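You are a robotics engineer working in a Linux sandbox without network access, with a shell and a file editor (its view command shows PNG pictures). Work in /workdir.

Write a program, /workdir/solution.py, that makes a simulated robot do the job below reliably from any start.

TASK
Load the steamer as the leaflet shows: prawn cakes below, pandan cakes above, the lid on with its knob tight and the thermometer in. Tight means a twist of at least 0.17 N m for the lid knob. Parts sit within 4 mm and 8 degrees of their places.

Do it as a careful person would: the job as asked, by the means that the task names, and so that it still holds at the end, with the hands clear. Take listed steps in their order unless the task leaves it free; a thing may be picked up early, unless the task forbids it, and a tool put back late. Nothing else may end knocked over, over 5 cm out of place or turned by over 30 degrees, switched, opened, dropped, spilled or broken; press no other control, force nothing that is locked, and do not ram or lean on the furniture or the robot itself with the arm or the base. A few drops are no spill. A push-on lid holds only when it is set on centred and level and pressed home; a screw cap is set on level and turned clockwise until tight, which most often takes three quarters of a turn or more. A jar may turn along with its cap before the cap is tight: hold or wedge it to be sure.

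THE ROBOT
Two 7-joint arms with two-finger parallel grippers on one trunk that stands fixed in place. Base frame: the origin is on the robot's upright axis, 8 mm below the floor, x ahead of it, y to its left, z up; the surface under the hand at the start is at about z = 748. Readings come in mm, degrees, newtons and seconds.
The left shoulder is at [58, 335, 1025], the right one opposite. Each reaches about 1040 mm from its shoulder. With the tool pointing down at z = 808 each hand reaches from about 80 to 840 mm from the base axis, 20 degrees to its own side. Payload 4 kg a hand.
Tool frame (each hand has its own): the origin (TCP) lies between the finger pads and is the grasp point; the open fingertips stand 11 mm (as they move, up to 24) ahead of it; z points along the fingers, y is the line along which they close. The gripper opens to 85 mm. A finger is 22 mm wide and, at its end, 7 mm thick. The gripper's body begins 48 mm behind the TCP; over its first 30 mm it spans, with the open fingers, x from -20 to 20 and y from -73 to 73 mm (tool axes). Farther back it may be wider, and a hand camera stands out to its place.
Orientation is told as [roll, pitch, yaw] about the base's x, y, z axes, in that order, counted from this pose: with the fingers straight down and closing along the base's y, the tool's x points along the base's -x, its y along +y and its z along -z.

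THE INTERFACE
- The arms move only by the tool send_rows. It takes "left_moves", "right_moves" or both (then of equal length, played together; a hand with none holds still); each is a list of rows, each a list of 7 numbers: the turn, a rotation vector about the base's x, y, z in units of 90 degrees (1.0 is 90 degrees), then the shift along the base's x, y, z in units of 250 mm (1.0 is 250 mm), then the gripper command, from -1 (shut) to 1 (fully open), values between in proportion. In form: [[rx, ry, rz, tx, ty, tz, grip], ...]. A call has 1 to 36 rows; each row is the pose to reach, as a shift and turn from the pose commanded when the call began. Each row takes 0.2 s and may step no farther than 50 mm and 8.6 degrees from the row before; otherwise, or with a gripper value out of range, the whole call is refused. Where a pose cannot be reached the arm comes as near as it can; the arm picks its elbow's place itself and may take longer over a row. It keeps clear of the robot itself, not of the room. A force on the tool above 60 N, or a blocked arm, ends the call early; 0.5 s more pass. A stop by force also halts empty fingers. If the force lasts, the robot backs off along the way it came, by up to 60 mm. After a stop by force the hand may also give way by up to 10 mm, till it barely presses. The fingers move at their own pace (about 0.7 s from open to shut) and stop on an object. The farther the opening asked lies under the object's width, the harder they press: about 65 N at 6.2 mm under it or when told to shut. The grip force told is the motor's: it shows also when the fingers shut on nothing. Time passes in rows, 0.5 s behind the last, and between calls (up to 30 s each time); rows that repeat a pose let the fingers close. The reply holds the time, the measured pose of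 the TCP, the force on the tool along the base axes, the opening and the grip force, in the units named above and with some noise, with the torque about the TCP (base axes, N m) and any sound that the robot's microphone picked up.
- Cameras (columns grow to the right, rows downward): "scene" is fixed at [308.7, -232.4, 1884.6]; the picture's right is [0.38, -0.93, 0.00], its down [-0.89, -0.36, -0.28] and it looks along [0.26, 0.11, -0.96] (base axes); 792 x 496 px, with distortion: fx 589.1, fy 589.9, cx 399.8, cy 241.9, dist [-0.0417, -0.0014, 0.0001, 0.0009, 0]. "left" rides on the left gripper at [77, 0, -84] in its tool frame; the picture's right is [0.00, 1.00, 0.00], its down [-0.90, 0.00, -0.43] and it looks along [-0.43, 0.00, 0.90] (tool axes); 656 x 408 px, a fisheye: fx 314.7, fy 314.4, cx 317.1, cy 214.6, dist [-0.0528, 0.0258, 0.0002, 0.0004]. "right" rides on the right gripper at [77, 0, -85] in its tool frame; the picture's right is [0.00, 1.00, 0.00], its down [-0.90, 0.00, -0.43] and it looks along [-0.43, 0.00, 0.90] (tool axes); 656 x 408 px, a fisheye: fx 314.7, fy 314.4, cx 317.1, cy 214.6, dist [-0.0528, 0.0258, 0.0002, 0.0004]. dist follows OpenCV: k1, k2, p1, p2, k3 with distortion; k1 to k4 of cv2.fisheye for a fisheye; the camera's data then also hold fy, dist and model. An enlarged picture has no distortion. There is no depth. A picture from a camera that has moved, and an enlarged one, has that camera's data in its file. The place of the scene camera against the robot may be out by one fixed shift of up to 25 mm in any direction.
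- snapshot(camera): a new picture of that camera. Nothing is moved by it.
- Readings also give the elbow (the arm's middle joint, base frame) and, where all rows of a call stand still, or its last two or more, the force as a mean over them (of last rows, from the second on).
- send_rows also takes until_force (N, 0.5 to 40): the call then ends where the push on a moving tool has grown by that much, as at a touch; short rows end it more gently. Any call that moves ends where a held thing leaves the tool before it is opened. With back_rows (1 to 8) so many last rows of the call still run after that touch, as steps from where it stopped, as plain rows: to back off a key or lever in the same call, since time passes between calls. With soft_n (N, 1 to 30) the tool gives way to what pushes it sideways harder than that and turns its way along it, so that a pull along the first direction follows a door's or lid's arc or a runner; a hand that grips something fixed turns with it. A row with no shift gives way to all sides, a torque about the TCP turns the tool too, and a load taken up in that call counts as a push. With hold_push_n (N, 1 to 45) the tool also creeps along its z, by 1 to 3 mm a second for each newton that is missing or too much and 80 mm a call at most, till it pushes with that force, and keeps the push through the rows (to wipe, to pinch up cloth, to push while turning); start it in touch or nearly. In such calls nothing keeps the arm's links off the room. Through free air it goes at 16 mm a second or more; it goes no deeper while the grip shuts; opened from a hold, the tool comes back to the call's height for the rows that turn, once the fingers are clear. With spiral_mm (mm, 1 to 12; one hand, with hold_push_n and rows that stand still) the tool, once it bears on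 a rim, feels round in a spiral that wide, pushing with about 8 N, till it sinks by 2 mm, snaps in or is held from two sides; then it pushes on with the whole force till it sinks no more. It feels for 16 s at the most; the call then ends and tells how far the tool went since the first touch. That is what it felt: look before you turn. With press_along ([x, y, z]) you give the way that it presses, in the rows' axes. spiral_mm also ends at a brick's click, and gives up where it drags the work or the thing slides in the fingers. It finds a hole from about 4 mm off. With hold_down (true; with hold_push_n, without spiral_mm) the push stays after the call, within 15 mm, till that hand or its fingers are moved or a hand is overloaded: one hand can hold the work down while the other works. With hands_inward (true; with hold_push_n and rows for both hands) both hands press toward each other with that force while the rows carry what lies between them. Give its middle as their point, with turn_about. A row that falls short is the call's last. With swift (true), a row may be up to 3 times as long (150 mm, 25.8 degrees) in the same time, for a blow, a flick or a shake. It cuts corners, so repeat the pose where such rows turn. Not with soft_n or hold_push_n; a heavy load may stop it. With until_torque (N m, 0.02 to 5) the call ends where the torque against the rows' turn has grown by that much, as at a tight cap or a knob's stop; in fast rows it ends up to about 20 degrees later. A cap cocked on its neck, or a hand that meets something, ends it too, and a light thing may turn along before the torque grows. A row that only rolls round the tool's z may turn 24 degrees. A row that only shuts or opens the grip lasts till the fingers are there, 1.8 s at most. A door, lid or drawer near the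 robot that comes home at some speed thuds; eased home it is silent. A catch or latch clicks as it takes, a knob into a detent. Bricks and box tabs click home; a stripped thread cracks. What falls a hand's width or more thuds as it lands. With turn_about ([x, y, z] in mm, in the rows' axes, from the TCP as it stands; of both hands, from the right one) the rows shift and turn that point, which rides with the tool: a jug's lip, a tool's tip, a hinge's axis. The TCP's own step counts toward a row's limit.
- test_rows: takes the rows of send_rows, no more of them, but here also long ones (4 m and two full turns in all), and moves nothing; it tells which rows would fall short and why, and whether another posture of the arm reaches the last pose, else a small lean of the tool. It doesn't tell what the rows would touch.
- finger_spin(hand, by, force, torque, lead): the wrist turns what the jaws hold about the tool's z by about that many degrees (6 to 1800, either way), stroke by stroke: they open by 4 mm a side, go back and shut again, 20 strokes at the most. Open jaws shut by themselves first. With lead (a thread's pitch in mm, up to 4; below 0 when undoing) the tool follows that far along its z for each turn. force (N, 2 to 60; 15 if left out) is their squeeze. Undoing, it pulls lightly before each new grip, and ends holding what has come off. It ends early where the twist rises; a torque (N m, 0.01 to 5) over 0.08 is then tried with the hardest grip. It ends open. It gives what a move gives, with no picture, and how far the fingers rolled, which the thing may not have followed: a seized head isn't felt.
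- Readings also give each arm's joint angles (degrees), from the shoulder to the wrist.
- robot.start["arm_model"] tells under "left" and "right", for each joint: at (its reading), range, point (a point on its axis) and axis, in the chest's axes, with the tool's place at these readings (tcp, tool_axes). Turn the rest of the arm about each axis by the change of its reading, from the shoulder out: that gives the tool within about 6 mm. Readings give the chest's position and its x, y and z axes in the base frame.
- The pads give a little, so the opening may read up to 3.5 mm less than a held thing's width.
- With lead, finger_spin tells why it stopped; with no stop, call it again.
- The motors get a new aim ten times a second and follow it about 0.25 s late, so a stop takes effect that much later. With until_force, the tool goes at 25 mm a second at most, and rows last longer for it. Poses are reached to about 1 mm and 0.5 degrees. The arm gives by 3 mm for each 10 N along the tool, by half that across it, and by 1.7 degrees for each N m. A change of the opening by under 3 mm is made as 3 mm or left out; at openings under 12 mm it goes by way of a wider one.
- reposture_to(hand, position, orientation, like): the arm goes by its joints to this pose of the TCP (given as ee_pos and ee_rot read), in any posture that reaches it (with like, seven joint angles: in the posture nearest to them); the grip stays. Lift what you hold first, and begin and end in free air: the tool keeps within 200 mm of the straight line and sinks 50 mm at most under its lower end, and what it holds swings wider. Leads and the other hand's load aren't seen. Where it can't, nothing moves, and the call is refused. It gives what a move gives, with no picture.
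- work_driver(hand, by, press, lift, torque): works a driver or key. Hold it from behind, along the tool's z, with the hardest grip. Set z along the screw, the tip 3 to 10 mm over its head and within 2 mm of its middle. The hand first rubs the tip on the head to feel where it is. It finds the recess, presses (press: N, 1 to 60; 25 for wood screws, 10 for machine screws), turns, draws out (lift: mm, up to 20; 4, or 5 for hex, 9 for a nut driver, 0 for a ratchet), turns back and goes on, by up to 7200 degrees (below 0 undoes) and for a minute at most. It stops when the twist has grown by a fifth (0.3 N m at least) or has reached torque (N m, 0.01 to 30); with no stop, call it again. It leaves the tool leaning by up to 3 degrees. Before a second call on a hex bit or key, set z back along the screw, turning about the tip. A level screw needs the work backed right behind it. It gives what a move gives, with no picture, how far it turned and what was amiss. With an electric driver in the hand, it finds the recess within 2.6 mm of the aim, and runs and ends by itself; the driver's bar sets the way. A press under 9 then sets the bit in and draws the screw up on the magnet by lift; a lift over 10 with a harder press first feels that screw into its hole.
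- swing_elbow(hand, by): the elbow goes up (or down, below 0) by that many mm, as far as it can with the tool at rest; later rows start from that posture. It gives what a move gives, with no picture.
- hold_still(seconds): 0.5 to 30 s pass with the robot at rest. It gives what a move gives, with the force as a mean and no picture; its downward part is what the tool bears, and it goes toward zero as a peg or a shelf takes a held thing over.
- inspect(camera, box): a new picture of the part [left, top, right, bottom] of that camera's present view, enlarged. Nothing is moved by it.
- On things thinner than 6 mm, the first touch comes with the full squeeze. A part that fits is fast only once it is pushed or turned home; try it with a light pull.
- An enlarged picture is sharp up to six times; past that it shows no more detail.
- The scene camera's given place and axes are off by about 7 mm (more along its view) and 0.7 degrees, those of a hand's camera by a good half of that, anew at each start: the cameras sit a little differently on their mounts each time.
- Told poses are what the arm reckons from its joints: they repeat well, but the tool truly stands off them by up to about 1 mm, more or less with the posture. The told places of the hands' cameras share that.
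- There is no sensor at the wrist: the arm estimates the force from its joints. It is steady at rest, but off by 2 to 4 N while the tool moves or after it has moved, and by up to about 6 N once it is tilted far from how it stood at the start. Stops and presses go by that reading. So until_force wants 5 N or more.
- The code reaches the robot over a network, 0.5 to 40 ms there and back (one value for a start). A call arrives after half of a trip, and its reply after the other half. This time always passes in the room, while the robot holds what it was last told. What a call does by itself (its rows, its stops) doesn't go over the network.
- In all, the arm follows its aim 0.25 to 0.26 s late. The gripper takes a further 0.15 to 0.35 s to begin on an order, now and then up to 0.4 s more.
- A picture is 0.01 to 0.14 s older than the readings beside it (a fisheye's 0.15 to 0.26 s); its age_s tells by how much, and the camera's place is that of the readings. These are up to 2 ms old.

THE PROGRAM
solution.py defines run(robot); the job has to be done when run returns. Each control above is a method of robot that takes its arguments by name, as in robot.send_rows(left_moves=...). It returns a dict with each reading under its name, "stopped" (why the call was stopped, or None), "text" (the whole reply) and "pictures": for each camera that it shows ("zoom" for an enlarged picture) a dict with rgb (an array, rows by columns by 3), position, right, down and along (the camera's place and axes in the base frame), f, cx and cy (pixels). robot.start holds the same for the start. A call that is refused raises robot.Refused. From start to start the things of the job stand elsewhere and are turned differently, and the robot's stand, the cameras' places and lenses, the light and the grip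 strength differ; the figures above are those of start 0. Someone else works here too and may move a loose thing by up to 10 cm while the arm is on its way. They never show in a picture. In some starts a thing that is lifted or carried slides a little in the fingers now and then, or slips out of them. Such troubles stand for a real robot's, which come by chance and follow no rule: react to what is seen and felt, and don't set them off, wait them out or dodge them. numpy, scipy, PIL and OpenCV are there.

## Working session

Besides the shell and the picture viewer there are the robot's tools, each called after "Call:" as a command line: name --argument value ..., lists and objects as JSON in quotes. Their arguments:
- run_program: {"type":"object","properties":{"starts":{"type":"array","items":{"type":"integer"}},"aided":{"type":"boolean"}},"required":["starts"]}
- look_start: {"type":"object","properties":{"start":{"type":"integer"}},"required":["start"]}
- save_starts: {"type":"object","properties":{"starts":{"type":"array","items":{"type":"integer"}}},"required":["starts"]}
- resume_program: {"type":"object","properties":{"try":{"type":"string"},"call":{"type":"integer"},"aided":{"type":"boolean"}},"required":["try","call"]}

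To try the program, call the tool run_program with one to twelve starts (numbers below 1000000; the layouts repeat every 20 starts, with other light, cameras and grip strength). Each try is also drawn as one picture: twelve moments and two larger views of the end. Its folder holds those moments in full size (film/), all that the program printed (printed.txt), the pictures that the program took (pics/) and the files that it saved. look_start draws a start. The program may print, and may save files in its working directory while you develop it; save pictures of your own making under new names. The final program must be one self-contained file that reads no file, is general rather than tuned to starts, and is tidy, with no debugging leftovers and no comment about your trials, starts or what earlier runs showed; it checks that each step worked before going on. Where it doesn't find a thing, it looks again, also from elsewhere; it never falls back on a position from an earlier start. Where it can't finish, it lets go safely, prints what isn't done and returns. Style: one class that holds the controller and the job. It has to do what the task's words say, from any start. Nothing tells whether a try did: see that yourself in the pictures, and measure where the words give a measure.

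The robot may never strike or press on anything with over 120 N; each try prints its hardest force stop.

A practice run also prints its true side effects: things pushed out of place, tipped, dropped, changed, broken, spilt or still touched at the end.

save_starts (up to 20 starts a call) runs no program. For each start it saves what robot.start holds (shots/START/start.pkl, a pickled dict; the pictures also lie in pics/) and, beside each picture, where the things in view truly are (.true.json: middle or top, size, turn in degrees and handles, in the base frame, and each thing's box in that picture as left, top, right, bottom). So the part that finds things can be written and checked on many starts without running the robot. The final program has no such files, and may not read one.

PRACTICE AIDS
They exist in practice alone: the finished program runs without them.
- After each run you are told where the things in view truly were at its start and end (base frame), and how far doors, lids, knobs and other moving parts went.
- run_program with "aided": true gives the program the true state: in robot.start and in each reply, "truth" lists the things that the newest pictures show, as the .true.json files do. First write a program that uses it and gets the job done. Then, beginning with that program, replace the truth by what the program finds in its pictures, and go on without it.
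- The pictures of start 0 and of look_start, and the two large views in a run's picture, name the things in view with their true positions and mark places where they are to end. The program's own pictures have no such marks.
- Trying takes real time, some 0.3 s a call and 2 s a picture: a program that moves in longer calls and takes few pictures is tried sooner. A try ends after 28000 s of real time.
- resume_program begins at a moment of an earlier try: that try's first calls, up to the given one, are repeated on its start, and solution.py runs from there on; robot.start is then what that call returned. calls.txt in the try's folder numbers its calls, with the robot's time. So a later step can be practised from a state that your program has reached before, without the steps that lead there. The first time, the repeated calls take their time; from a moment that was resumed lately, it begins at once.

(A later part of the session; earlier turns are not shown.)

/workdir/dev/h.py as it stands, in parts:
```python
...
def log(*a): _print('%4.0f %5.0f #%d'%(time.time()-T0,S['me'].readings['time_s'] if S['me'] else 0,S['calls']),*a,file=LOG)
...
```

Call:
run_program --starts '[0,1,5,9,13,14,17,18]' --aided true

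```text
start 0: the program ran to its end; ended at 982 s after 497 calls; force stops 2, the hardest at 60 N; side effects: steam gauge on the floor; press stand was pushed out of place; picture: runs/023_start0/film.png
truly, at the start (base frame, mm): steamer pot middle [639.0, -21.0, 786.0], turned -94.0 degrees; steamer tier middle [719.0, 184.0, 771.0], turned -94.0 degrees; prawn rice cake middle [496.0, 289.0, 761.0], turned -134.0 degrees; prawn rice cake middle [708.0, 337.0, 761.0], turned -176.0 degrees; prawn rice cake middle [522.0, 420.0, 761.0], turned -156.0 degrees; prawn rice cake middle [577.0, 265.0, 761.0], turned -107.0 degrees; prawn rice cake middle [611.0, 401.0, 761.0], turned 155.0 degrees; steamer tier middle [696.0, -263.0, 771.0], turned -105.0 degrees; pandan rice cake middle [461.0, 48.0, 761.0], turned 47.0 degrees; pandan rice cake middle [538.0, 166.0, 761.0], turned -63.0 degrees; pandan rice cake middle [459.0, 141.0, 761.0], turned 2.0 degrees; pandan rice cake middle [453.0, -232.0, 761.0], turned -107.0 degrees; pandan rice cake middle [536.0, -274.0, 761.0], turned 101.0 degrees; steamer lid middle [522.0, -504.0, 774.0], turned 101.0 degrees; thermometer middle [791.0, -480.0, 769.0], turned -79.0 degrees; lid knob middle [748.0, -431.0, 760.0], turned 15.0 degrees
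truly, at the end (base frame, mm): steamer pot middle [639.0, -20.0, 786.0], turned -94.0 degrees; steamer tier middle [639.0, -19.0, 839.0], turned -94.0 degrees; prawn rice cake middle [496.0, 289.0, 761.0], turned -134.0 degrees; prawn rice cake middle [708.0, 337.0, 761.0], turned -176.0 degrees; prawn rice cake middle [522.0, 420.0, 761.0], turned -156.0 degrees; prawn rice cake middle [577.0, 265.0, 761.0], turned -107.0 degrees; prawn rice cake middle [611.0, 401.0, 761.0], turned 155.0 degrees; steamer tier middle [638.0, -20.0, 877.0], turned -96.0 degrees; pandan rice cake middle [461.0, 48.0, 761.0], turned 47.0 degrees; pandan rice cake middle [538.0, 166.0, 761.0], turned -63.0 degrees; pandan rice cake middle [459.0, 141.0, 761.0], turned 2.0 degrees; pandan rice cake middle [453.0, -232.0, 761.0], turned -107.0 degrees; pandan rice cake middle [536.0, -274.0, 761.0], turned 101.0 degrees; steamer lid middle [639.0, -21.0, 918.0], turned -97.0 degrees; lid knob middle [639.0, -21.0, 944.0], turned 24.0 degrees; thermometer rest middle [682.0, -483.0, 765.0], turned -94.0 degrees
Setback: stopped in row 1 (left hand): the force on the tool passed its limit at 60 N (the readings are from after the stop); the commanded pose is now the measured one
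Setback: the steamer is not where it was
Setback: row 1 steps farther than a row can; nothing moved
Setback: row 1 steps farther than a row can; nothing moved
Setback: stopped in row 35 (right hand): the arm was blocked; the commanded pose is now the measured one
Setback: the thermometer slipped out of the right hand
Setback: stopped in row 19 (right hand): the arm was blocked (hand on the other arm); the commanded pose is now the measured one
Setback: the thermometer is not where it was
Setback: stopped in row 16 (right hand): the arm was blocked (hand on something outside); the commanded pose is now the measured one
Not done: the thermometer

start 1: the program ran to its end; ended at 516 s after 305 calls; force stops 0; side effects: none; picture: runs/023_start1/film.png
truly, at the start (base frame, mm): steamer pot middle [549.0, -92.0, 773.0], turned -89.0 degrees; steamer tier middle [674.0, 254.0, 758.0], turned 50.0 degrees; prawn rice cake middle [484.0, 353.0, 748.0], turned -116.0 degrees; prawn rice cake middle [392.0, 282.0, 748.0], turned -96.0 degrees; prawn rice cake middle [490.0, 262.0, 748.0], turned 2.0 degrees; prawn rice cake middle [392.0, 137.0, 748.0], turned -18.0 degrees; prawn rice cake middle [437.0, 47.0, 748.0], turned -89.0 degrees; steamer tier middle [625.0, -300.0, 758.0], turned -90.0 degrees; pandan rice cake middle [606.0, 52.0, 748.0], turned 8.0 degrees; pandan rice cake middle [491.0, 129.0, 748.0], turned 152.0 degrees; pandan rice cake middle [399.0, 402.0, 748.0], turned -51.0 degrees; pandan rice cake middle [463.0, -315.0, 748.0], turned 131.0 degrees; pandan rice cake middle [375.0, -288.0, 748.0], turned 145.0 degrees; steamer lid middle [468.0, -559.0, 761.0], turned 179.0 degrees; thermometer middle [652.0, -676.0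, 756.0], turned 143.0 degrees; lid knob middle [741.0, -448.0, 747.0], turned -52.0 degrees
truly, at the end (base frame, mm): steamer pot middle [549.0, -92.0, 773.0], turned -89.0 degrees; steamer tier middle [549.0, -91.0, 826.0], turned -18.0 degrees; prawn rice cake middle [484.0, 353.0, 748.0], turned -116.0 degrees; prawn rice cake middle [392.0, 282.0, 748.0], turned -96.0 degrees; prawn rice cake middle [490.0, 262.0, 748.0], turned 2.0 degrees; prawn rice cake middle [392.0, 137.0, 748.0], turned -18.0 degrees; prawn rice cake middle [437.0, 47.0, 748.0], turned -89.0 degrees; steamer tier middle [550.0, -90.0, 864.0], turned -90.0 degrees; pandan rice cake middle [606.0, 52.0, 748.0], turned 8.0 degrees; pandan rice cake middle [491.0, 129.0, 748.0], turned 152.0 degrees; pandan rice cake middle [399.0, 402.0, 748.0], turned -51.0 degrees; pandan rice cake middle [463.0, -315.0, 748.0], turned 131.0 degrees; pandan rice cake middle [375.0, -288.0, 748.0], turned 145.0 degrees; steamer lid middle [551.0, -89.0, 905.0], turned -91.0 degrees; thermometer middle [550.0, -145.0, 905.0], turned -75.0 degrees; lid knob middle [551.0, -89.0, 931.0], turned -17.0 degrees
Setback: the lid is not to be seen on the steamer
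The steamer is loaded.

start 5: the program ran to its end; ended at 474 s after 276 calls; force stops 0; side effects: none; picture: runs/023_start5/film.png
truly, at the start (base frame, mm): steamer pot middle [575.0, 46.0, 775.0], turned -88.0 degrees; steamer tier middle [714.0, 267.0, 760.0], turned -86.0 degrees; prawn rice cake middle [410.0, 471.0, 750.0], turned -32.0 degrees; prawn rice cake middle [514.0, 414.0, 750.0], turned -75.0 degrees; prawn rice cake middle [616.0, 522.0, 750.0], turned 107.0 degrees; prawn rice cake middle [551.0, 326.0, 750.0], turned -121.0 degrees; prawn rice cake middle [588.0, 427.0, 750.0], turned -98.0 degrees; steamer tier middle [697.0, -199.0, 760.0], turned -83.0 degrees; pandan rice cake middle [543.0, 209.0, 750.0], turned 38.0 degrees; pandan rice cake middle [525.0, 512.0, 750.0], turned -62.0 degrees; pandan rice cake middle [448.0, 314.0, 750.0], turned 26.0 degrees; pandan rice cake middle [395.0, -107.0, 750.0], turned -111.0 degrees; pandan rice cake middle [517.0, -121.0, 750.0], turned -130.0 degrees; steamer lid middle [520.0, -346.0, 763.0], turned -86.0 degrees; thermometer middle [475.0, -214.0, 753.0], turned -115.0 degrees; lid knob middle [894.0, -292.0, 748.0], turned 56.0 degrees
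truly, at the end (base frame, mm): steamer pot middle [575.0, 46.0, 775.0], turned -88.0 degrees; steamer tier middle [576.0, 45.0, 828.0], turned -87.0 degrees; prawn rice cake middle [410.0, 471.0, 750.0], turned -32.0 degrees; prawn rice cake middle [514.0, 414.0, 750.0], turned -75.0 degrees; prawn rice cake middle [616.0, 522.0, 750.0], turned 107.0 degrees; prawn rice cake middle [551.0, 326.0, 750.0], turned -121.0 degrees; prawn rice cake middle [588.0, 427.0, 750.0], turned -98.0 degrees; steamer tier middle [577.0, 45.0, 866.0], turned -94.0 degrees; pandan rice cake middle [543.0, 209.0, 750.0], turned 38.0 degrees; pandan rice cake middle [525.0, 512.0, 750.0], turned -62.0 degrees; pandan rice cake middle [448.0, 314.0, 750.0], turned 26.0 degrees; pandan rice cake middle [395.0, -107.0, 750.0], turned -111.0 degrees; pandan rice cake middle [517.0, -121.0, 750.0], turned -130.0 degrees; steamer lid middle [577.0, 44.0, 907.0], turned -86.0 degrees; thermometer middle [582.0, -12.0, 907.0], turned 63.0 degrees; lid knob middle [577.0, 44.0, 932.0], turned 82.0 degrees
Setback: the lid is not where it was
The steamer is loaded.

start 9: the program ran to its end; ended at 697 s after 367 calls; force stops 0; side effects: none; picture: runs/023_start9/film.png
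truly, at the start (base frame, mm): steamer pot middle [606.0, -67.0, 777.0], turned -85.0 degrees; steamer tier middle [644.0, 190.0, 762.0], turned -85.0 degrees; prawn rice cake middle [456.0, 391.0, 752.0], turned -133.0 degrees; prawn rice cake middle [433.0, 246.0, 752.0], turned -37.0 degrees; prawn rice cake middle [384.0, 350.0, 752.0], turned -178.0 degrees; prawn rice cake middle [628.0, 433.0, 752.0], turned 94.0 degrees; prawn rice cake middle [536.0, 321.0, 752.0], turned 90.0 degrees; steamer tier middle [692.0, -309.0, 762.0], turned -86.0 degrees; pandan rice cake middle [447.0, 170.0, 752.0], turned -75.0 degrees; pandan rice cake middle [442.0, 93.0, 752.0], turned 105.0 degrees; pandan rice cake middle [645.0, 353.0, 752.0], turned 107.0 degrees; pandan rice cake middle [451.0, -305.0, 752.0], turned 89.0 degrees; pandan rice cake middle [547.0, -276.0, 752.0], turned -176.0 degrees; steamer lid middle [520.0, -466.0, 765.0], turned -84.0 degrees; thermometer middle [862.0, -385.0, 755.0], turned -23.0 degrees; lid knob middle [779.0, -549.0, 751.0], turned 17.0 degrees
truly, at the end (base frame, mm): steamer pot middle [606.0, -68.0, 777.0], turned -85.0 degrees; steamer tier middle [605.0, -70.0, 830.0], turned -87.0 degrees; prawn rice cake middle [456.0, 391.0, 752.0], turned -133.0 degrees; prawn rice cake middle [433.0, 246.0, 752.0], turned -37.0 degrees; prawn rice cake middle [384.0, 350.0, 752.0], turned -178.0 degrees; prawn rice cake middle [628.0, 433.0, 752.0], turned 94.0 degrees; prawn rice cake middle [536.0, 321.0, 752.0], turned 90.0 degrees; steamer tier middle [605.0, -70.0, 868.0], turned -88.0 degrees; pandan rice cake middle [447.0, 170.0, 752.0], turned -75.0 degrees; pandan rice cake middle [442.0, 93.0, 752.0], turned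 105.0 degrees; pandan rice cake middle [645.0, 353.0, 752.0], turned 107.0 degrees; pandan rice cake middle [451.0, -305.0, 752.0], turned 89.0 degrees; pandan rice cake middle [547.0, -276.0, 752.0], turned -176.0 degrees; steamer lid middle [605.0, -69.0, 909.0], turned -84.0 degrees; thermometer middle [862.0, -385.0, 755.0], turned -23.0 degrees; lid knob middle [605.0, -69.0, 935.0], turned 49.0 degrees
Setback: the fingers did not close on the thermometer
Setback: the fingers did not close on the thermometer
Setback: the fingers did not close on the thermometer
Setback: the fingers did not close on the thermometer
Setback: the fingers did not close on the thermometer
Setback: the fingers did not close on the thermometer
Not done: the thermometer

start 13: the program ran to its end; ended at 662 s after 366 calls; force stops 1, the hardest at 133 N; side effects: none; picture: runs/023_start13/film.png
truly, at the start (base frame, mm): steamer pot middle [540.0, 28.0, 782.0], turned -94.0 degrees; steamer tier middle [573.0, 263.0, 767.0], turned -84.0 degrees; prawn rice cake middle [596.0, 505.0, 757.0], turned 6.0 degrees; prawn rice cake middle [596.0, 415.0, 757.0], turned 60.0 degrees; prawn rice cake middle [449.0, 498.0, 757.0], turned -19.0 degrees; prawn rice cake middle [355.0, 463.0, 757.0], turned -120.0 degrees; prawn rice cake middle [462.0, 420.0, 757.0], turned -157.0 degrees; steamer tier middle [616.0, -196.0, 767.0], turned -86.0 degrees; pandan rice cake middle [359.0, 263.0, 757.0], turned -74.0 degrees; pandan rice cake middle [355.0, 183.0, 757.0], turned 87.0 degrees; pandan rice cake middle [373.0, 361.0, 757.0], turned -77.0 degrees; pandan rice cake middle [449.0, -135.0, 757.0], turned -92.0 degrees; pandan rice cake middle [469.0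, -212.0, 757.0], turned -106.0 degrees; steamer lid middle [492.0, -401.0, 770.0], turned -77.0 degrees; thermometer middle [834.0, -376.0, 755.0], turned -62.0 degrees; lid knob middle [675.0, -326.0, 756.0], turned -27.0 degrees
truly, at the end (base frame, mm): steamer pot middle [539.0, 28.0, 782.0], turned -94.0 degrees; steamer tier middle [538.0, 28.0, 835.0], turned -92.0 degrees; prawn rice cake middle [596.0, 505.0, 757.0], turned 6.0 degrees; prawn rice cake middle [596.0, 415.0, 757.0], turned 60.0 degrees; prawn rice cake middle [449.0, 498.0, 757.0], turned -19.0 degrees; prawn rice cake middle [355.0, 463.0, 757.0], turned -120.0 degrees; prawn rice cake middle [462.0, 420.0, 757.0], turned -157.0 degrees; steamer tier middle [539.0, 27.0, 873.0], turned -17.0 degrees; pandan rice cake middle [359.0, 263.0, 757.0], turned -74.0 degrees; pandan rice cake middle [355.0, 183.0, 757.0], turned 87.0 degrees; pandan rice cake middle [373.0, 361.0, 757.0], turned -77.0 degrees; pandan rice cake middle [503.0, -156.0, 757.0], turned -93.0 degrees; pandan rice cake middle [469.0, -212.0, 757.0], turned -106.0 degrees; steamer lid middle [540.0, 27.0, 914.0], turned -93.0 degrees; thermometer middle [838.0, -380.0, 761.0], turned 177.0 degrees; lid knob middle [540.0, 27.0, 940.0], turned -14.0 degrees
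Setback: the steamer is not where it was
Setback: stopped in row 29 (right hand): the arm was blocked (forearm on something outside); the commanded pose is now the measured one
Setback: stopped in row 21 (right hand): the arm was blocked (forearm on something outside); the commanded pose is now the measured one
Setback: stopped in row 21 (right hand): the force on the tool passed its limit at 133 N (the readings are from after the stop); the commanded pose is now the measured one
Setback: the thermometer slipped out of the right hand
Setback: the thermometer slipped out of the right hand
Setback: the thermometer slipped out of the right hand
Setback: the fingers did not close on the thermometer
Not done: the thermometer

start 14: the program ran to its end; ended at 445 s after 260 calls; force stops 0; side effects: none; picture: runs/023_start14/film.png
truly, at the start (base frame, mm): steamer pot middle [575.0, 102.0, 769.0], turned -84.0 degrees; steamer tier middle [619.0, 325.0, 754.0], turned 92.0 degrees; prawn rice cake middle [368.0, 564.0, 744.0], turned 77.0 degrees; prawn rice cake middle [373.0, 384.0, 744.0], turned -93.0 degrees; prawn rice cake middle [587.0, 483.0, 744.0], turned 110.0 degrees; prawn rice cake middle [455.0, 404.0, 744.0], turned -68.0 degrees; prawn rice cake middle [474.0, 524.0, 744.0], turned -81.0 degrees; steamer tier middle [645.0, -107.0, 754.0], turned -85.0 degrees; pandan rice cake middle [448.0, 257.0, 744.0], turned -81.0 degrees; pandan rice cake middle [358.0, 175.0, 744.0], turned 127.0 degrees; pandan rice cake middle [471.0, 332.0, 744.0], turned -85.0 degrees; pandan rice cake middle [453.0, -81.0, 744.0], turned -87.0 degrees; pandan rice cake middle [421.0, -175.0, 744.0], turned -4.0 degrees; steamer lid middle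 [506.0, -341.0, 757.0], turned 12.0 degrees; thermometer middle [503.0, -186.0, 741.0], turned 153.0 degrees; lid knob middle [801.0, -309.0, 743.0], turned 111.0 degrees
truly, at the end (base frame, mm): steamer pot middle [574.0, 104.0, 769.0], turned -83.0 degrees; steamer tier middle [573.0, 105.0, 822.0], turned 61.0 degrees; prawn rice cake middle [368.0, 564.0, 744.0], turned 77.0 degrees; prawn rice cake middle [373.0, 384.0, 744.0], turned -93.0 degrees; prawn rice cake middle [587.0, 483.0, 744.0], turned 110.0 degrees; prawn rice cake middle [455.0, 404.0, 744.0], turned -68.0 degrees; prawn rice cake middle [474.0, 524.0, 744.0], turned -81.0 degrees; steamer tier middle [574.0, 105.0, 860.0], turned -79.0 degrees; pandan rice cake middle [448.0, 257.0, 744.0], turned -81.0 degrees; pandan rice cake middle [358.0, 175.0, 744.0], turned 127.0 degrees; pandan rice cake middle [471.0, 332.0, 744.0], turned -85.0 degrees; pandan rice cake middle [453.0, -81.0, 744.0], turned -87.0 degrees; pandan rice cake middle [421.0, -175.0, 744.0], turned -4.0 degrees; steamer lid middle [576.0, 105.0, 901.0], turned -83.0 degrees; thermometer middle [583.0, 49.0, 901.0], turned 73.0 degrees; lid knob middle [576.0, 105.0, 927.0], turned 147.0 degrees
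The steamer is loaded.

start 17: the program ran to its end; ended at 563 s after 311 calls; force stops 0; side effects: none; picture: runs/023_start17/film.png
truly, at the start (base frame, mm): steamer pot middle [563.0, -46.0, 774.0], turned -86.0 degrees; steamer tier middle [581.0, 193.0, 759.0], turned -86.0 degrees; prawn rice cake middle [367.0, 431.0, 749.0], turned -75.0 degrees; prawn rice cake middle [507.0, 418.0, 749.0], turned 66.0 degrees; prawn rice cake middle [613.0, 439.0, 749.0], turned 23.0 degrees; prawn rice cake middle [735.0, 374.0, 749.0], turned 105.0 degrees; prawn rice cake middle [529.0, 339.0, 749.0], turned -96.0 degrees; steamer tier middle [659.0, -269.0, 759.0], turned -87.0 degrees; pandan rice cake middle [425.0, 197.0, 749.0], turned -79.0 degrees; pandan rice cake middle [405.0, 99.0, 749.0], turned 63.0 degrees; pandan rice cake middle [429.0, 280.0, 749.0], turned 147.0 degrees; pandan rice cake middle [435.0, -199.0, 749.0], turned 33.0 degrees; pandan rice cake middle [516.0, -305.0, 749.0], turned -94.0 degrees; steamer lid middle [490.0, -453.0, 762.0], turned -85.0 degrees; thermometer middle [669.0, -547.0, 752.0], turned 73.0 degrees; lid knob middle [753.0, -395.0, 748.0], turned 101.0 degrees
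truly, at the end (base frame, mm): steamer pot middle [563.0, -46.0, 774.0], turned -86.0 degrees; steamer tier middle [563.0, -44.0, 827.0], turned -87.0 degrees; prawn rice cake middle [367.0, 431.0, 749.0], turned -75.0 degrees; prawn rice cake middle [507.0, 418.0, 749.0], turned 66.0 degrees; prawn rice cake middle [613.0, 439.0, 749.0], turned 23.0 degrees; prawn rice cake middle [735.0, 374.0, 749.0], turned 105.0 degrees; prawn rice cake middle [529.0, 339.0, 749.0], turned -96.0 degrees; steamer tier middle [564.0, -45.0, 865.0], turned -87.0 degrees; pandan rice cake middle [425.0, 197.0, 749.0], turned -79.0 degrees; pandan rice cake middle [405.0, 99.0, 749.0], turned 63.0 degrees; pandan rice cake middle [429.0, 280.0, 749.0], turned 147.0 degrees; pandan rice cake middle [435.0, -199.0, 749.0], turned 33.0 degrees; pandan rice cake middle [516.0, -305.0, 749.0], turned -94.0 degrees; steamer lid middle [563.0, -45.0, 906.0], turned -86.0 degrees; thermometer middle [568.0, -100.0, 906.0], turned -176.0 degrees; lid knob middle [563.0, -45.0, 932.0], turned 124.0 degrees
Setback: the steamer is not where it was
Setback: stopped in row 22 (right hand): the arm was blocked (forearm on something outside); the commanded pose is now the measured one
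Setback: stopped in row 10 (right hand): the arm was blocked (forearm on something outside); the commanded pose is now the measured one
Setback: stopped in row 10 (right hand): the arm was blocked (forearm on something outside); the commanded pose is now the measured one
Setback: the thermometer slipped out of the right hand
The steamer is loaded.

start 18: the program ran to its end; ended at 593 s after 330 calls; force stops 0; side effects: none; picture: runs/023_start18/film.png
truly, at the start (base frame, mm): steamer pot middle [456.0, -116.0, 783.0], turned -96.0 degrees; steamer tier middle [541.0, 96.0, 768.0], turned -94.0 degrees; prawn rice cake middle [351.0, 253.0, 758.0], turned 25.0 degrees; prawn rice cake middle [366.0, 79.0, 758.0], turned 178.0 degrees; prawn rice cake middle [460.0, 279.0, 758.0], turned -149.0 degrees; prawn rice cake middle [281.0, -94.0, 758.0], turned -83.0 degrees; prawn rice cake middle [362.0, 339.0, 758.0], turned 115.0 degrees; steamer tier middle [532.0, -363.0, 768.0], turned -91.0 degrees; pandan rice cake middle [698.0, 199.0, 758.0], turned -100.0 degrees; pandan rice cake middle [384.0, 164.0, 758.0], turned -35.0 degrees; pandan rice cake middle [288.0, 143.0, 758.0], turned 34.0 degrees; pandan rice cake middle [275.0, -174.0, 758.0], turned 77.0 degrees; pandan rice cake middle [294.0, -271.0, 758.0], turned -59.0 degrees; steamer lid middle [354.0, -462.0, 771.0], turned -91.0 degrees; thermometer middle [486.0, -644.0, 756.0], turned -61.0 degrees; lid knob middle [647.0, -515.0, 757.0], turned -149.0 degrees
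truly, at the end (base frame, mm): steamer pot middle [456.0, -117.0, 783.0], turned -95.0 degrees; steamer tier middle [457.0, -115.0, 836.0], turned -97.0 degrees; prawn rice cake middle [351.0, 253.0, 758.0], turned 25.0 degrees; prawn rice cake middle [366.0, 79.0, 758.0], turned 178.0 degrees; prawn rice cake middle [460.0, 279.0, 758.0], turned -149.0 degrees; prawn rice cake middle [281.0, -94.0, 758.0], turned -83.0 degrees; steamer tier middle [455.0, -116.0, 874.0], turned -95.0 degrees; pandan rice cake middle [698.0, 199.0, 758.0], turned -100.0 degrees; pandan rice cake middle [384.0, 164.0, 758.0], turned -35.0 degrees; pandan rice cake middle [288.0, 143.0, 758.0], turned 34.0 degrees; pandan rice cake middle [275.0, -174.0, 758.0], turned 77.0 degrees; pandan rice cake middle [294.0, -271.0, 758.0], turned -59.0 degrees; steamer lid middle [455.0, -116.0, 915.0], turned -98.0 degrees; thermometer middle [448.0, -171.0, 915.0], turned 39.0 degrees; lid knob middle [455.0, -116.0, 941.0], turned -116.0 degrees; thermometer rest middle [520.0, -553.0, 762.0], turned -93.0 degrees
Setback: the upper tier is not where it was
The steamer is loaded.
```

```bash
cd /workdir && cat > dev/st.sh <<'E'
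#!/bin/bash
# st.sh run step [pattern] [width]
awk "/STEP $2 /{f=1} /STEP $(($2+1)) /{f=0} f" runs/$1/log.txt | grep -E "${3:-.}" | sed -E 's/^ *[0-9]+ +[0-9]+ //; s/ +/ /g; s/\[ /[/g; s/ \]/]/g; s/steamer //; s/thermometer/th/; s/stopped in row ([0-9]+) \((left|right) hand\): the force on the tool changed.*/TOUCH/; s/\. / /g; s/\.\]/]/g' | cut -c1-${4:-170}
E
chmod +x dev/st.sh; dev/st.sh 023_start13 11 | grep -v PIC | head -44
```

```text
#225 STEP 11 insert_gauge
#226 r travel<look_down [509.1 23.5 1066.7] h7 l25 e [-0.1 -0 0.5] 0.2 F [-0.9 -0.2 0.3] M-0.20 o 85.1 0.1 j [47 22 0 81 18 59 -46] 
#227 locate look_closely lid [541.3 26.9 889.3] yaw -93.5 tilt 0.1 score 0.88 ERR [1.4 -0.1 1.3] yaw -0.5 ttilt 0
#228 r travel<look_down [610 -245.5 1026.4] h9 l25 e [0.5 -0.5 0.2] 0.3 F [-1.3 1 0.4] M-0.05 o 85.1 0.1 j [8 18 0 93 0 43 1] 
#229 locate examine th [848 -373.5 762.7] yaw 3.3 tilt 62.0 score 0.61 ERR [0.8 1.7 0.6] yaw 0.0 ttilt 62
#229 locate examine th [662 -392.4 761.9] yaw -171.7 tilt 90.0 score 0.58 ERR [-186.8 -18.6 6.9] yaw 0.0 ttilt 62
#229 locate examine th [627.7 -693.3 762.7] yaw -158.8 tilt 62.0 score 0.56 ERR [-193.9 -312.5 0.6] yaw 0.0 ttilt 62
#229 locate examine th [654.8 -225.2 750.9] yaw -0.0 tilt 180.0 score 0.53 ERR [-179.2 150.8 10.9] yaw 0.0 ttilt 62
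#229 locate examine th [645.8 -437 762.7] yaw -86.7 tilt 62.0 score 0.62 ERR [-189 -47.8 0.6] yaw 0.0 ttilt 62
#229 locate examine th [846.3 -616 762.7] yaw -119.1 tilt 62.0 score 0.38 ERR [18.8 -228.5 0.6] yaw 0.0 ttilt 62
#229 locate examine th [909.8 -155 761.9] yaw -90.2 tilt 90.0 score 0.50 ERR [75.8 206 6.9] yaw 0.0 ttilt 62
#229 locate examine th [685.1 -243.1 750.9] yaw -0.0 tilt 180.0 score 0.32 ERR [-148.9 132.9 10.9] yaw 0.0 ttilt 62
#229 locate examine th [549.1 -186.7 761.9] yaw 67.4 tilt 90.0 score 0.36 ERR [-279.1 203.2 6.9] yaw 0.0 ttilt 62
#229 locate examine th [740.5 -327.5 761.9] yaw 7.6 tilt 90.0 score 0.29 ERR [-78.7 50.5 6.9] yaw 0.0 ttilt 62
#230 r travel<look_down [614.3 -431.2 884.1] h-10 l25 e [0.3 0.3 -0.1] 0.2 F [-0.5 -0.5 0.7] M0.13 o 85.1 0.1 j [-8 30 3 105 -6 20 6] 
#231 locate look_closely th [646.4 -424.9 761.9] yaw 96.4 tilt 90.0 score 0.43 ERR [-189.3 -34 6.9] yaw 0.0 ttilt 62
#232 r travel<look_down [815.9 -371.5 884.4] h-3 l25 e [0.1 0.5 0.2] 0.4 F [-1.4 -0.6 0.2] M0.09 o 85.1 0.0 j [-1 52 4 59 -5 43 3] 
#233 locate look_closely th [847.6 -375.1 762.7] yaw 3.1 tilt 62.0 score 0.79 ERR [0.4 0.2 0.6] yaw 0.0 ttilt 62
#234 r travel<look_down [810.8 -303 859] h-63 l50 e [-0.1 0.4 0] 0.1 F [0.3 -1.3 -0.4] M0.28 o 85.1 0.0 j [35 74 50 44 2 62 -84] 
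#235 fit look_closely th [847.1 -374.7 762.7] yaw 3.5 tilt 62.0 score 0.69 ERR [-0.1 0.5 0.6] yaw 0.0 ttilt 62
#237 r travel<grasp [823.9 -376.2 820.2] h3 l23 e [0.5 0.2 0.5] 0.2 F [-0.7 0.7 0.7] M-0.03 o 52.5 0.1 j [-5 59 -1 57 -3 41 10] 
#238 fit grasp th [847.7 -375.1 762.7] yaw 3.2 tilt 62.0 score 0.82 ERR [0.4 0.2 0.6] yaw 0.0 ttilt 62
#239 r move<grasp [830.6 -376.1 803.5] h3 l23 e [0.1 -0.1 0.3] 0.2 F [-1.5 0.3 0.2] M0.07 o 52.5 0.0 j [-5 61 -1 55 -3 41 10] 
#240 r move<grasp [842 -374.8 775.5] h3 l23 e [-0.2 0.6 -0] 0.2 F [0.1 0.7 -0.1] M0.11 o 52.5 0.1 j [-5 65 -1 52 -3 40 10] 
#241 r move<set_opening [841.9 -374.7 775.7] h3 l23 e [-0.3 0.7 0.2] 0.2 F [0.1 0.6 -0.1] M0.12 o 32.9 30.7 j [-5 65 -1 52 -3 40 10] 
#242 r move<grasp [842.6 -375.3 799.9] h3 l23 e [0.4 0.1 0.4] 0.2 F [-1.8 -0.6 -1] M-0.23 o 32.9 31.0 j [-5 63 -1 51 -3 43 10] 
#243 r travel<set_down [616.6 -196 806.5] h-90 l5 e [-0.4 0.7 0.4] 0.3 F [-0.7 1.2 0.1] M-0.17 o 32.9 31.1 j [22 50 21 78 -26 56 -83] 
#244 r move<set_down [617.2 -196.1 784] h-90 l5 e [0.2 0.6 -0.1] 0.3 F [-0.6 0.9 0.6] M0.00 o 32.9 31.3 j [22 52 21 79 -26 54 -82] 
#245 r move<set_down [616.9 -196.1 775.8] h-90 l5 e [-0.1 0.6 1.7] 0.3 F [0.2 1 2.4] M-0.09 o 32.9 31.4 j [22 52 20 79 -27 53 -82] 
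#246 r move<set_opening [617 -195.9 774.2] h-90 l5 e [0 0.8 0.1] 0.3 F [-0.6 1.8 1.2] M0.03 o 42.5 0.0 j [22 52 20 79 -27 53 -82] 
#247 r move<release [616.6 -196.3 810.4] h-90 l5 e [-0.4 0.4 0.3] 0.2 F [0 1.9 -0.2] M-0.15 o 42.5 0.1 j [22 49 21 79 -26 56 -83] 
#248 r travel<look_down [529.1 -2.3 1066.7] h67 l25 e [0.4 0.2 0.5] 0.1 F [-0.8 2.1 1.3] M-0.17 o 85.1 0.0 j [12 24 -22 80 -7 58 39] 
#249 locate look_closely lid [540.7 27.4 889.1] yaw -92.7 tilt 0.3 score 0.87 ERR [0.5 0.3 1.1] yaw 0.3 ttilt 0
#250 r travel<look_down [584.8 -202.5 884] h14 l25 e [-0.1 0.4 -0.2] 0.1 F [-0.5 0.9 0.3] M0.04 o 85.1 0.0 j [14 28 0 110 -2 18 2] 
#251 locate look_closely th [617.7 -194.3 761.9] yaw 90.2 tilt 90.0 score 0.59 ERR [0.6 0.7 0.9] yaw 0.0 ttilt 90
#252 r travel<look_down [649 -186.1 883.4] h14 l5 e [-0.4 0.3 0.3] 0.4 F [-0.4 0.2 0.5] M-0.11 o 85.1 0.2 j [15 52 2 55 -1 78 1] 
#253 fit look_closely th [618 -194.1 761.9] yaw 89.9 tilt 90.0 score 0.75 ERR [1 0.9 0.9] yaw 0.0 ttilt 90
#255 r travel<grasp [617.5 -220 817.6] h90 l25 e [-0.2 0.5 -0.4] 0.2 F [-0.4 1.7 1.1] M-0.19 o 52.5 0.1 j [-18 53 -30 80 -1 50 90] 
#256 fit grasp th [620.8 -193.6 761.9] yaw -121.0 tilt 90.0 score 0.48 ERR [3.5 1.4 0.9] yaw 0.0 ttilt 90
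#257 r move<grasp [621 -211.6 802.2] h90 l25 e [0.2 0.6 0.5] 0.2 F [-0.9 2.6 0.6] M-0.13 o 52.5 0.1 j [-17 55 -30 80 -1 48 90] 
#258 r move<grasp [620.6 -198.6 774.2] h90 l25 e [-0.2 0.9 -0.3] 0.2 F [-1.2 1.6 2.3] M-0.05 o 52.5 0.0 j [-16 58 -30 81 -1 45 90] 
#259 r move<set_opening [620.6 -198.7 774.3] h90 l25 e [-0.2 0.8 -0.2] 0.2 F [-1.1 1.5 2.5] M-0.03 o 32.9 30.8 j [-16 58 -30 81 -1 45 90] 
#260 r move<grasp [620.7 -199 799.4] h90 l25 e [-0.1 0.5 0.9] 0.2 F [-0.5 1.9 0] M-0.58 o 32.9 31.1 j [-16 55 -30 80 -1 48 89] 
#262 r travel<insert_gauge [532.4 -39.5 979.1] h-121 l65 e [0.3 0 0.1] 0.3 F [-0.4 2.5 1.6] M-0.21 o 32.9 31.3 j [-20 35 -38 125 -119 33 -12] 
```

View /workdir/runs/023_start13/film.png

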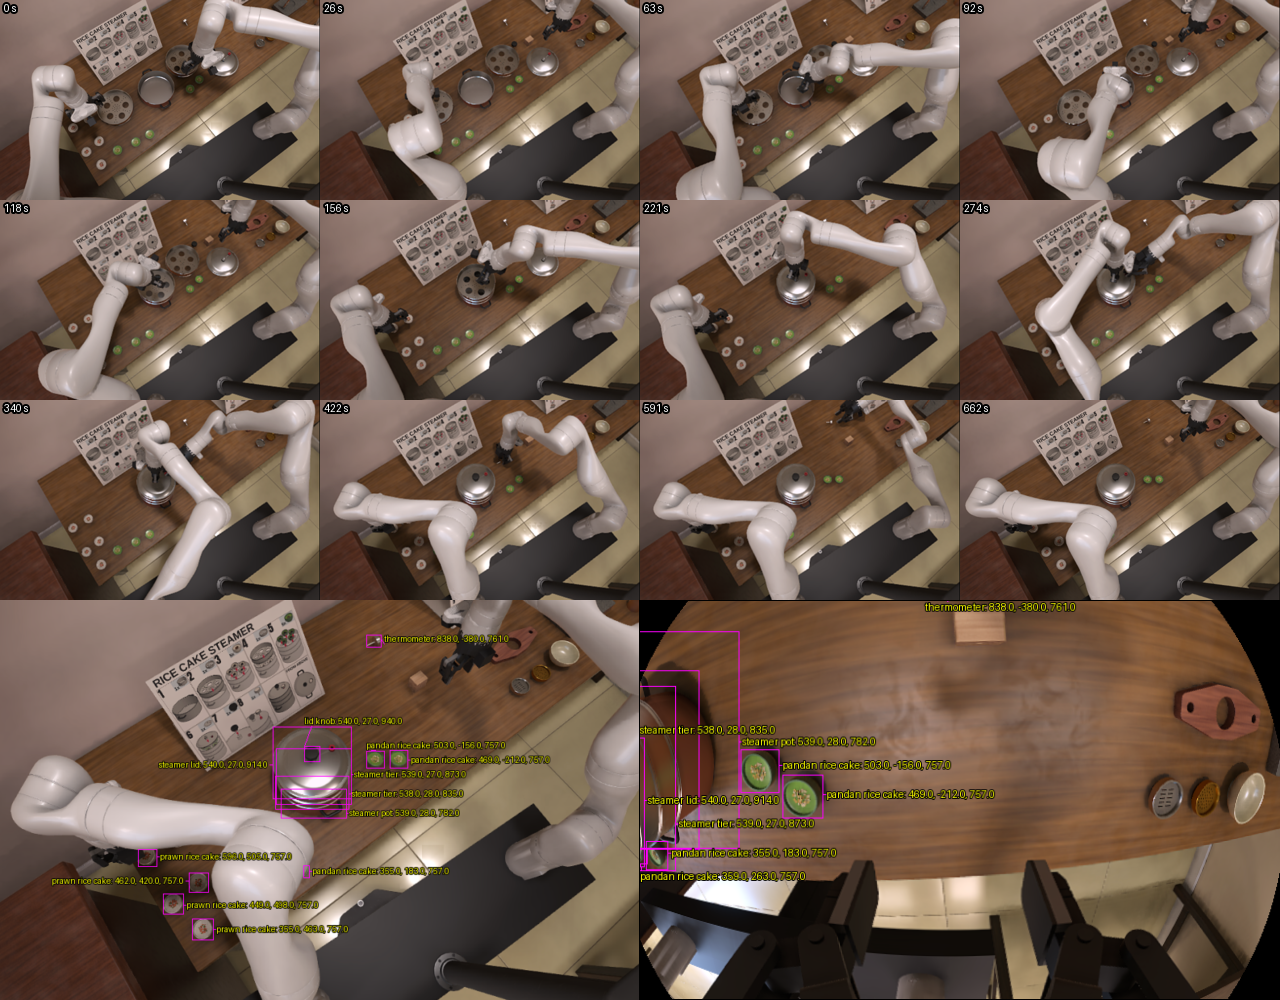

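```bash
cd /workdir && dev/st.sh 023_start13 11 . 190 | grep -v "PIC\|locate examine" | sed -E 's/ e \[[^]]*\] [0-9.]+ F \[[^]]*\] M[-0-9.]+//' | sed -n '34,62p'; echo; dev/st.sh 023_start17 11 "travel|PRINT|steady|in_fing" 190 | sed -E 's/ e \[[^]]*\] [0-9.]+ F \[[^]]*\] M[-0-9.]+//' | sed -n '5,22p'; echo; dev/st.sh 023_start9 11 . 190 | grep -v "PIC\|locate examine" | sed -n '5,20p'
```

```text
#262 r travel<insert_gauge [532.4 -39.5 979.1] h-121 l65 o 32.9 31.3 j [-20 35 -38 125 -119 33 -12] 
#263 fit in_fingers th [537.9 -28 973.9] yaw -120.0 tilt 0.3 score 0.71 ERR [-1 -0.1 -0.1] yaw 0.0 ttilt 1
#263 fit in_fingers th [537.9 -28 973.9] yaw -120.0 tilt 0.3 score 0.71 ERR [-1 -0.1 -0.1] yaw 0.0 ttilt 1
#264 fit steady_top lid [531.5 10.1 888.9] yaw -92.7 tilt 0.0 score 0.17 ERR [-8.5 -16.9 0.9] yaw 0.3 ttilt 0
#264 PRINT Setback: the is not where it was
#264 TRACE ['persist', 'insert_gauge', 'steady_top'] the is not where it was
#265 l move<set_opening [519.7 437.1 984.2] h-0 l0 o 52.5 0.1 j [24 36 64 87 -32 78 42] 
#266 l move<let_go [519.5 436.9 1015.3] h-0 l0 o 52.5 0.1 j [24 34 65 84 -30 82 40] 
#266 TRACE ['persist', 'insert_gauge', 'steady_top'] the is not where it was
#268 r travel<set_down [613.4 -189.6 1047.1] h96 l142 o 32.9 31.0 j [75 111 76 97 -114 -63 126] stopped in row 29 (right hand): the arm was blocke
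#268 PRINT Setback: stopped in row 29 (right hand): the arm was blocked (forearm on something outside); the commanded pose is now the measured one
#269 r travel<set_down [612.4 -189.6 1045.9] h97 l142 o 32.9 31.0 j [75 111 75 97 -114 -63 125] stopped in row 21 (right hand): the arm was block
#269 PRINT Setback: stopped in row 21 (right hand): the arm was blocked (forearm on something outside); the commanded pose is now the measured one
#270 r travel<set_down [614.4 -192.1 1022.3] h96 l142 o 32.9 31.8 j [74 111 72 94 -114 -67 126] stopped in row 21 (right hand): the force on th
#270 PRINT Setback: stopped in row 21 (right hand): the force on the tool passed its limit at 133 N (the readings are from after the stop); the commanded pose is now the measured one
#271 l travel<park [519.7 436.9 984.6] h0 l0 o 52.5 0.1 j [24 35 63 87 -32 78 42] ['the right forearm leant on something, up to 12 N']
#272 r travel<look_down [528.9 -1 1065.2] h67 l25 o 85.1 0.0 j [-13 53 -95 79 -124 -75 175] ['the right forearm leant on something, up to 21 N', 'h
#272 PRINT Setback: the th slipped out of the right hand
#272 TRACE ['persist', 'insert_gauge', 'examine', 'look_closely', 'look_down', 'travel', 'play', 'play'] the th slipped out of the right hand
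#273 l move<set_opening [519.7 437 984.7] h0 l0 o 60.3 0.0 j [24 35 63 87 -32 78 42] 
#274 l move<let_go [519.3 436.9 1014.9] h0 l0 o 60.3 0.2 j [24 33 64 84 -30 82 40] 
#274 TRACE ['persist', 'insert_gauge', 'examine', 'look_closely', 'look_down', 'travel', 'play', 'play'] the th slipped out of the right hand
#275 r move<set_opening [528.9 -1 1065.3] h67 l25 o 85.1 0.0 j [-13 53 -95 79 -124 -75 175] 
#276 r move<let_go [528.5 -1.3 1094.9] h67 l25 o 85.1 0.0 j [-12 54 -100 75 -122 -81 175] 
#277 r travel<look_down [532.9 -31.1 1067.3] h76 l34 o 85.1 0.0 j [-4 86 -145 83 -88 -111 175] ['right hand out of reach, approached as far as
#278 r travel<look_down [531.5 -31.6 1064.6] h76 l34 o 85.1 0.0 j [0 88 -152 84 -83 -118 175] ['right hand out of reach, approached as far as the ar
#279 fit gauge_in th [538.3 -26.3 942.1] yaw 0.0 tilt 0.0 score 0.10 ERR [-282.7 367.7 166.1] yaw 0.0 ttilt 90
#280 r travel<look_down [528.5 -2.5 1066.4] h67 l25 o 85.1 0.2 j [0 77 -133 80 -88 -110 164] 
#281 locate look_closely lid [540.7 27.4 889.1] yaw -92.3 tilt 0.7 score 0.89 ERR [0.4 0.4 1.1] yaw 0.7 ttilt 0

#237 r travel<look_down [674.1 -466.4 875.8] h-12 l25 o 85.1 0.2 j [-8 38 7 93 -10 25 9] 
#239 r travel<look_down [689.8 -511.4 1017.8] h-16 l25 o 85.1 0.1 j [-9 32 12 74 -9 50 7] 
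#241 r travel<look_down [636.9 -979.4 868.7] h-48 l35 o 85.1 0.0 j [-44 66 15 38 -19 42 8] 
#243 r travel<look_down [638.5 -933.1 850] h-79 l50 o 85.1 0.1 j [-16 71 51 58 -17 26 -43] 
#245 r travel<look_down [624.9 -530.1 876] h-19 l25 o 85.1 0.0 j [-15 34 6 99 -10 22 9] 
#247 r travel<look_down [594 -593.7 849.8] h41 l50 o 85.1 0.0 j [-76 66 -53 83 -5 42 93] 
#250 r travel<grasp [640.5 -535.9 813.7] h-17 l15 o 52.4 0.1 j [-18 45 3 86 -6 34 7] 
#256 r travel<insert_gauge [559.9 -111.7 969.2] h-121 l75 o 32.9 28.1 j [-36 48 -41 123 -107 42 -7] 
#257 fit in_fingers th [568.1 -96.3 963.6] yaw -119.7 tilt 2.2 score 0.69 ERR [-2.1 -2.8 -1.3] yaw 0.0 ttilt 1
#257 fit in_fingers th [569.3 -93.8 965.7] yaw -119.7 tilt 0.6 score 0.82 ERR [-0.5 0.3 0.7] yaw 0.0 ttilt 1
#258 fit steady_top lid [554.3 -65.6 880.3] yaw -86.5 tilt 0.0 score 0.06 ERR [-7.7 -20.6 0.3] yaw -0.5 ttilt 0
#258 PRINT Setback: the is not where it was
#258 TRACE ['persist', 'insert_gauge', 'steady_top'] the is not where it was
#260 TRACE ['persist', 'insert_gauge', 'steady_top'] the is not where it was
#261 r travel<set_down [638.3 -555.4 840.4] h-61 l103 o 32.9 28.5 j [-65 87 -24 79 -81 80 70] stopped in row 22 (right hand): the arm was blocked (
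#261 PRINT Setback: stopped in row 22 (right hand): the arm was blocked (forearm on something outside); the commanded pose is now the measured one
#262 r travel<set_down [639.3 -555.2 841.1] h-61 l103 o 32.9 28.3 j [-65 87 -24 79 -81 80 69] stopped in row 10 (right hand): the arm was blocked 
#262 PRINT Setback: stopped in row 10 (right hand): the arm was blocked (forearm on something outside); the commanded pose is now the measured one

#259 r travel<look_down [779.9 -692.6 871.4] h-26 l35 e [-0 -0.2 -0.1] 0.4 F [0.3 0.8 -1.4] M0.00 o 85.1 0.0 j [-26 55 2 61 -4 28 3] 
#260 locate look_closely th [827.4 -721.6 756.6] yaw -86.8 tilt 90.0 score 0.34 ERR [-33.8 -351.5 1.6] yaw 0.0 ttilt 90
#261 r travel<look_down [834.1 -370.5 879.2] h-3 l25 e [-0 -0 0.2] 0.4 F [0.5 1.9 -0.9] M0.05 o 85.1 0.1 j [-3 56 0 54 0 45 0] 
#262 locate look_closely th [866.8 -372.7 756.6] yaw -112.9 tilt 90.0 score 0.73 ERR [-1 -1.5 1.6] yaw 0.0 ttilt 90
#263 r travel<look_down [798.8 -329.1 852.5] h-33 l50 e [-0.2 0.1 -0.4] 0.3 F [1.4 -0.3 -0.2] M-0.22 o 85.1 0.0 j [38 61 47 84 -2 11 -54] 
#264 fit look_closely th [864.5 -372.2 756.6] yaw -113.9 tilt 90.0 score 0.70 ERR [-3.6 -0.9 1.6] yaw 0.0 ttilt 90
#266 r travel<grasp [812.1 -398 799.1] h-113 l45 e [-0.5 0.3 -1.4] 0.5 F [1.2 -0.7 -1.1] M0.07 o 52.1 0.1 j [-23 81 -8 23 -38 79 -82] 
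#267 fit grasp th [859.2 -379.7 756.6] yaw 37.6 tilt 90.0 score 0.40 ERR [-8.4 -8.6 1.6] yaw 0.0 ttilt 90
#268 r move<grasp [827.9 -402.4 793.6] h-113 l45 e [-19.2 5.9 5.9] 0.6 F [0 -0.6 1.9] M0.00 o 52.1 0.0 j [-22 90 -4 2 -41 88 -90] ['right hand out of reach, approached as far as the arm can:
#269 r move<grasp [832.2 -398 787.6] h-113 l45 e [-23.1 -9.2 21.1] 0.5 F [-1.3 0.2 0.5] M-0.31 o 52.1 0.0 j [-21 90 -2 2 -42 86 -89] ['right hand out of reach, approached as far as the arm c
#270 r move<set_opening [832.2 -398 787.6] h-113 l45 e [0 0 0] 0.0 F [-1.2 0.2 0.5] M-0.31 o 28.1 0.0 j [-21 90 -2 2 -42 86 -89] 
#271 r move<set_opening [832.2 -398 787.6] h-113 l45 e [0 0 0] 0.0 F [-1.2 0.2 0.6] M-0.31 o 52.1 0.1 j [-21 90 -2 2 -42 86 -89] 
#271 PRINT Setback: the fingers did not close on the th
#271 TRACE ['persist', 'insert_gauge', 'grasp', 'close_on'] the fingers did not close on the th
#272 l move<set_opening [520.4 340 979.6] h0 l0 e [0.4 -0 -0] 0.4 F [-1 0.4 0.9] M-0.04 o 52.4 0.1 j [5 24 9 89 -4 67 5] 
#273 l move<let_go [520.2 339.9 1009.6] h0 l0 e [0.2 -0.1 -0] 0.3 F [-0.8 -0.1 0.2] M-0.05 o 52.4 0.0 j [5 22 9 86 -4 72 5] 
```

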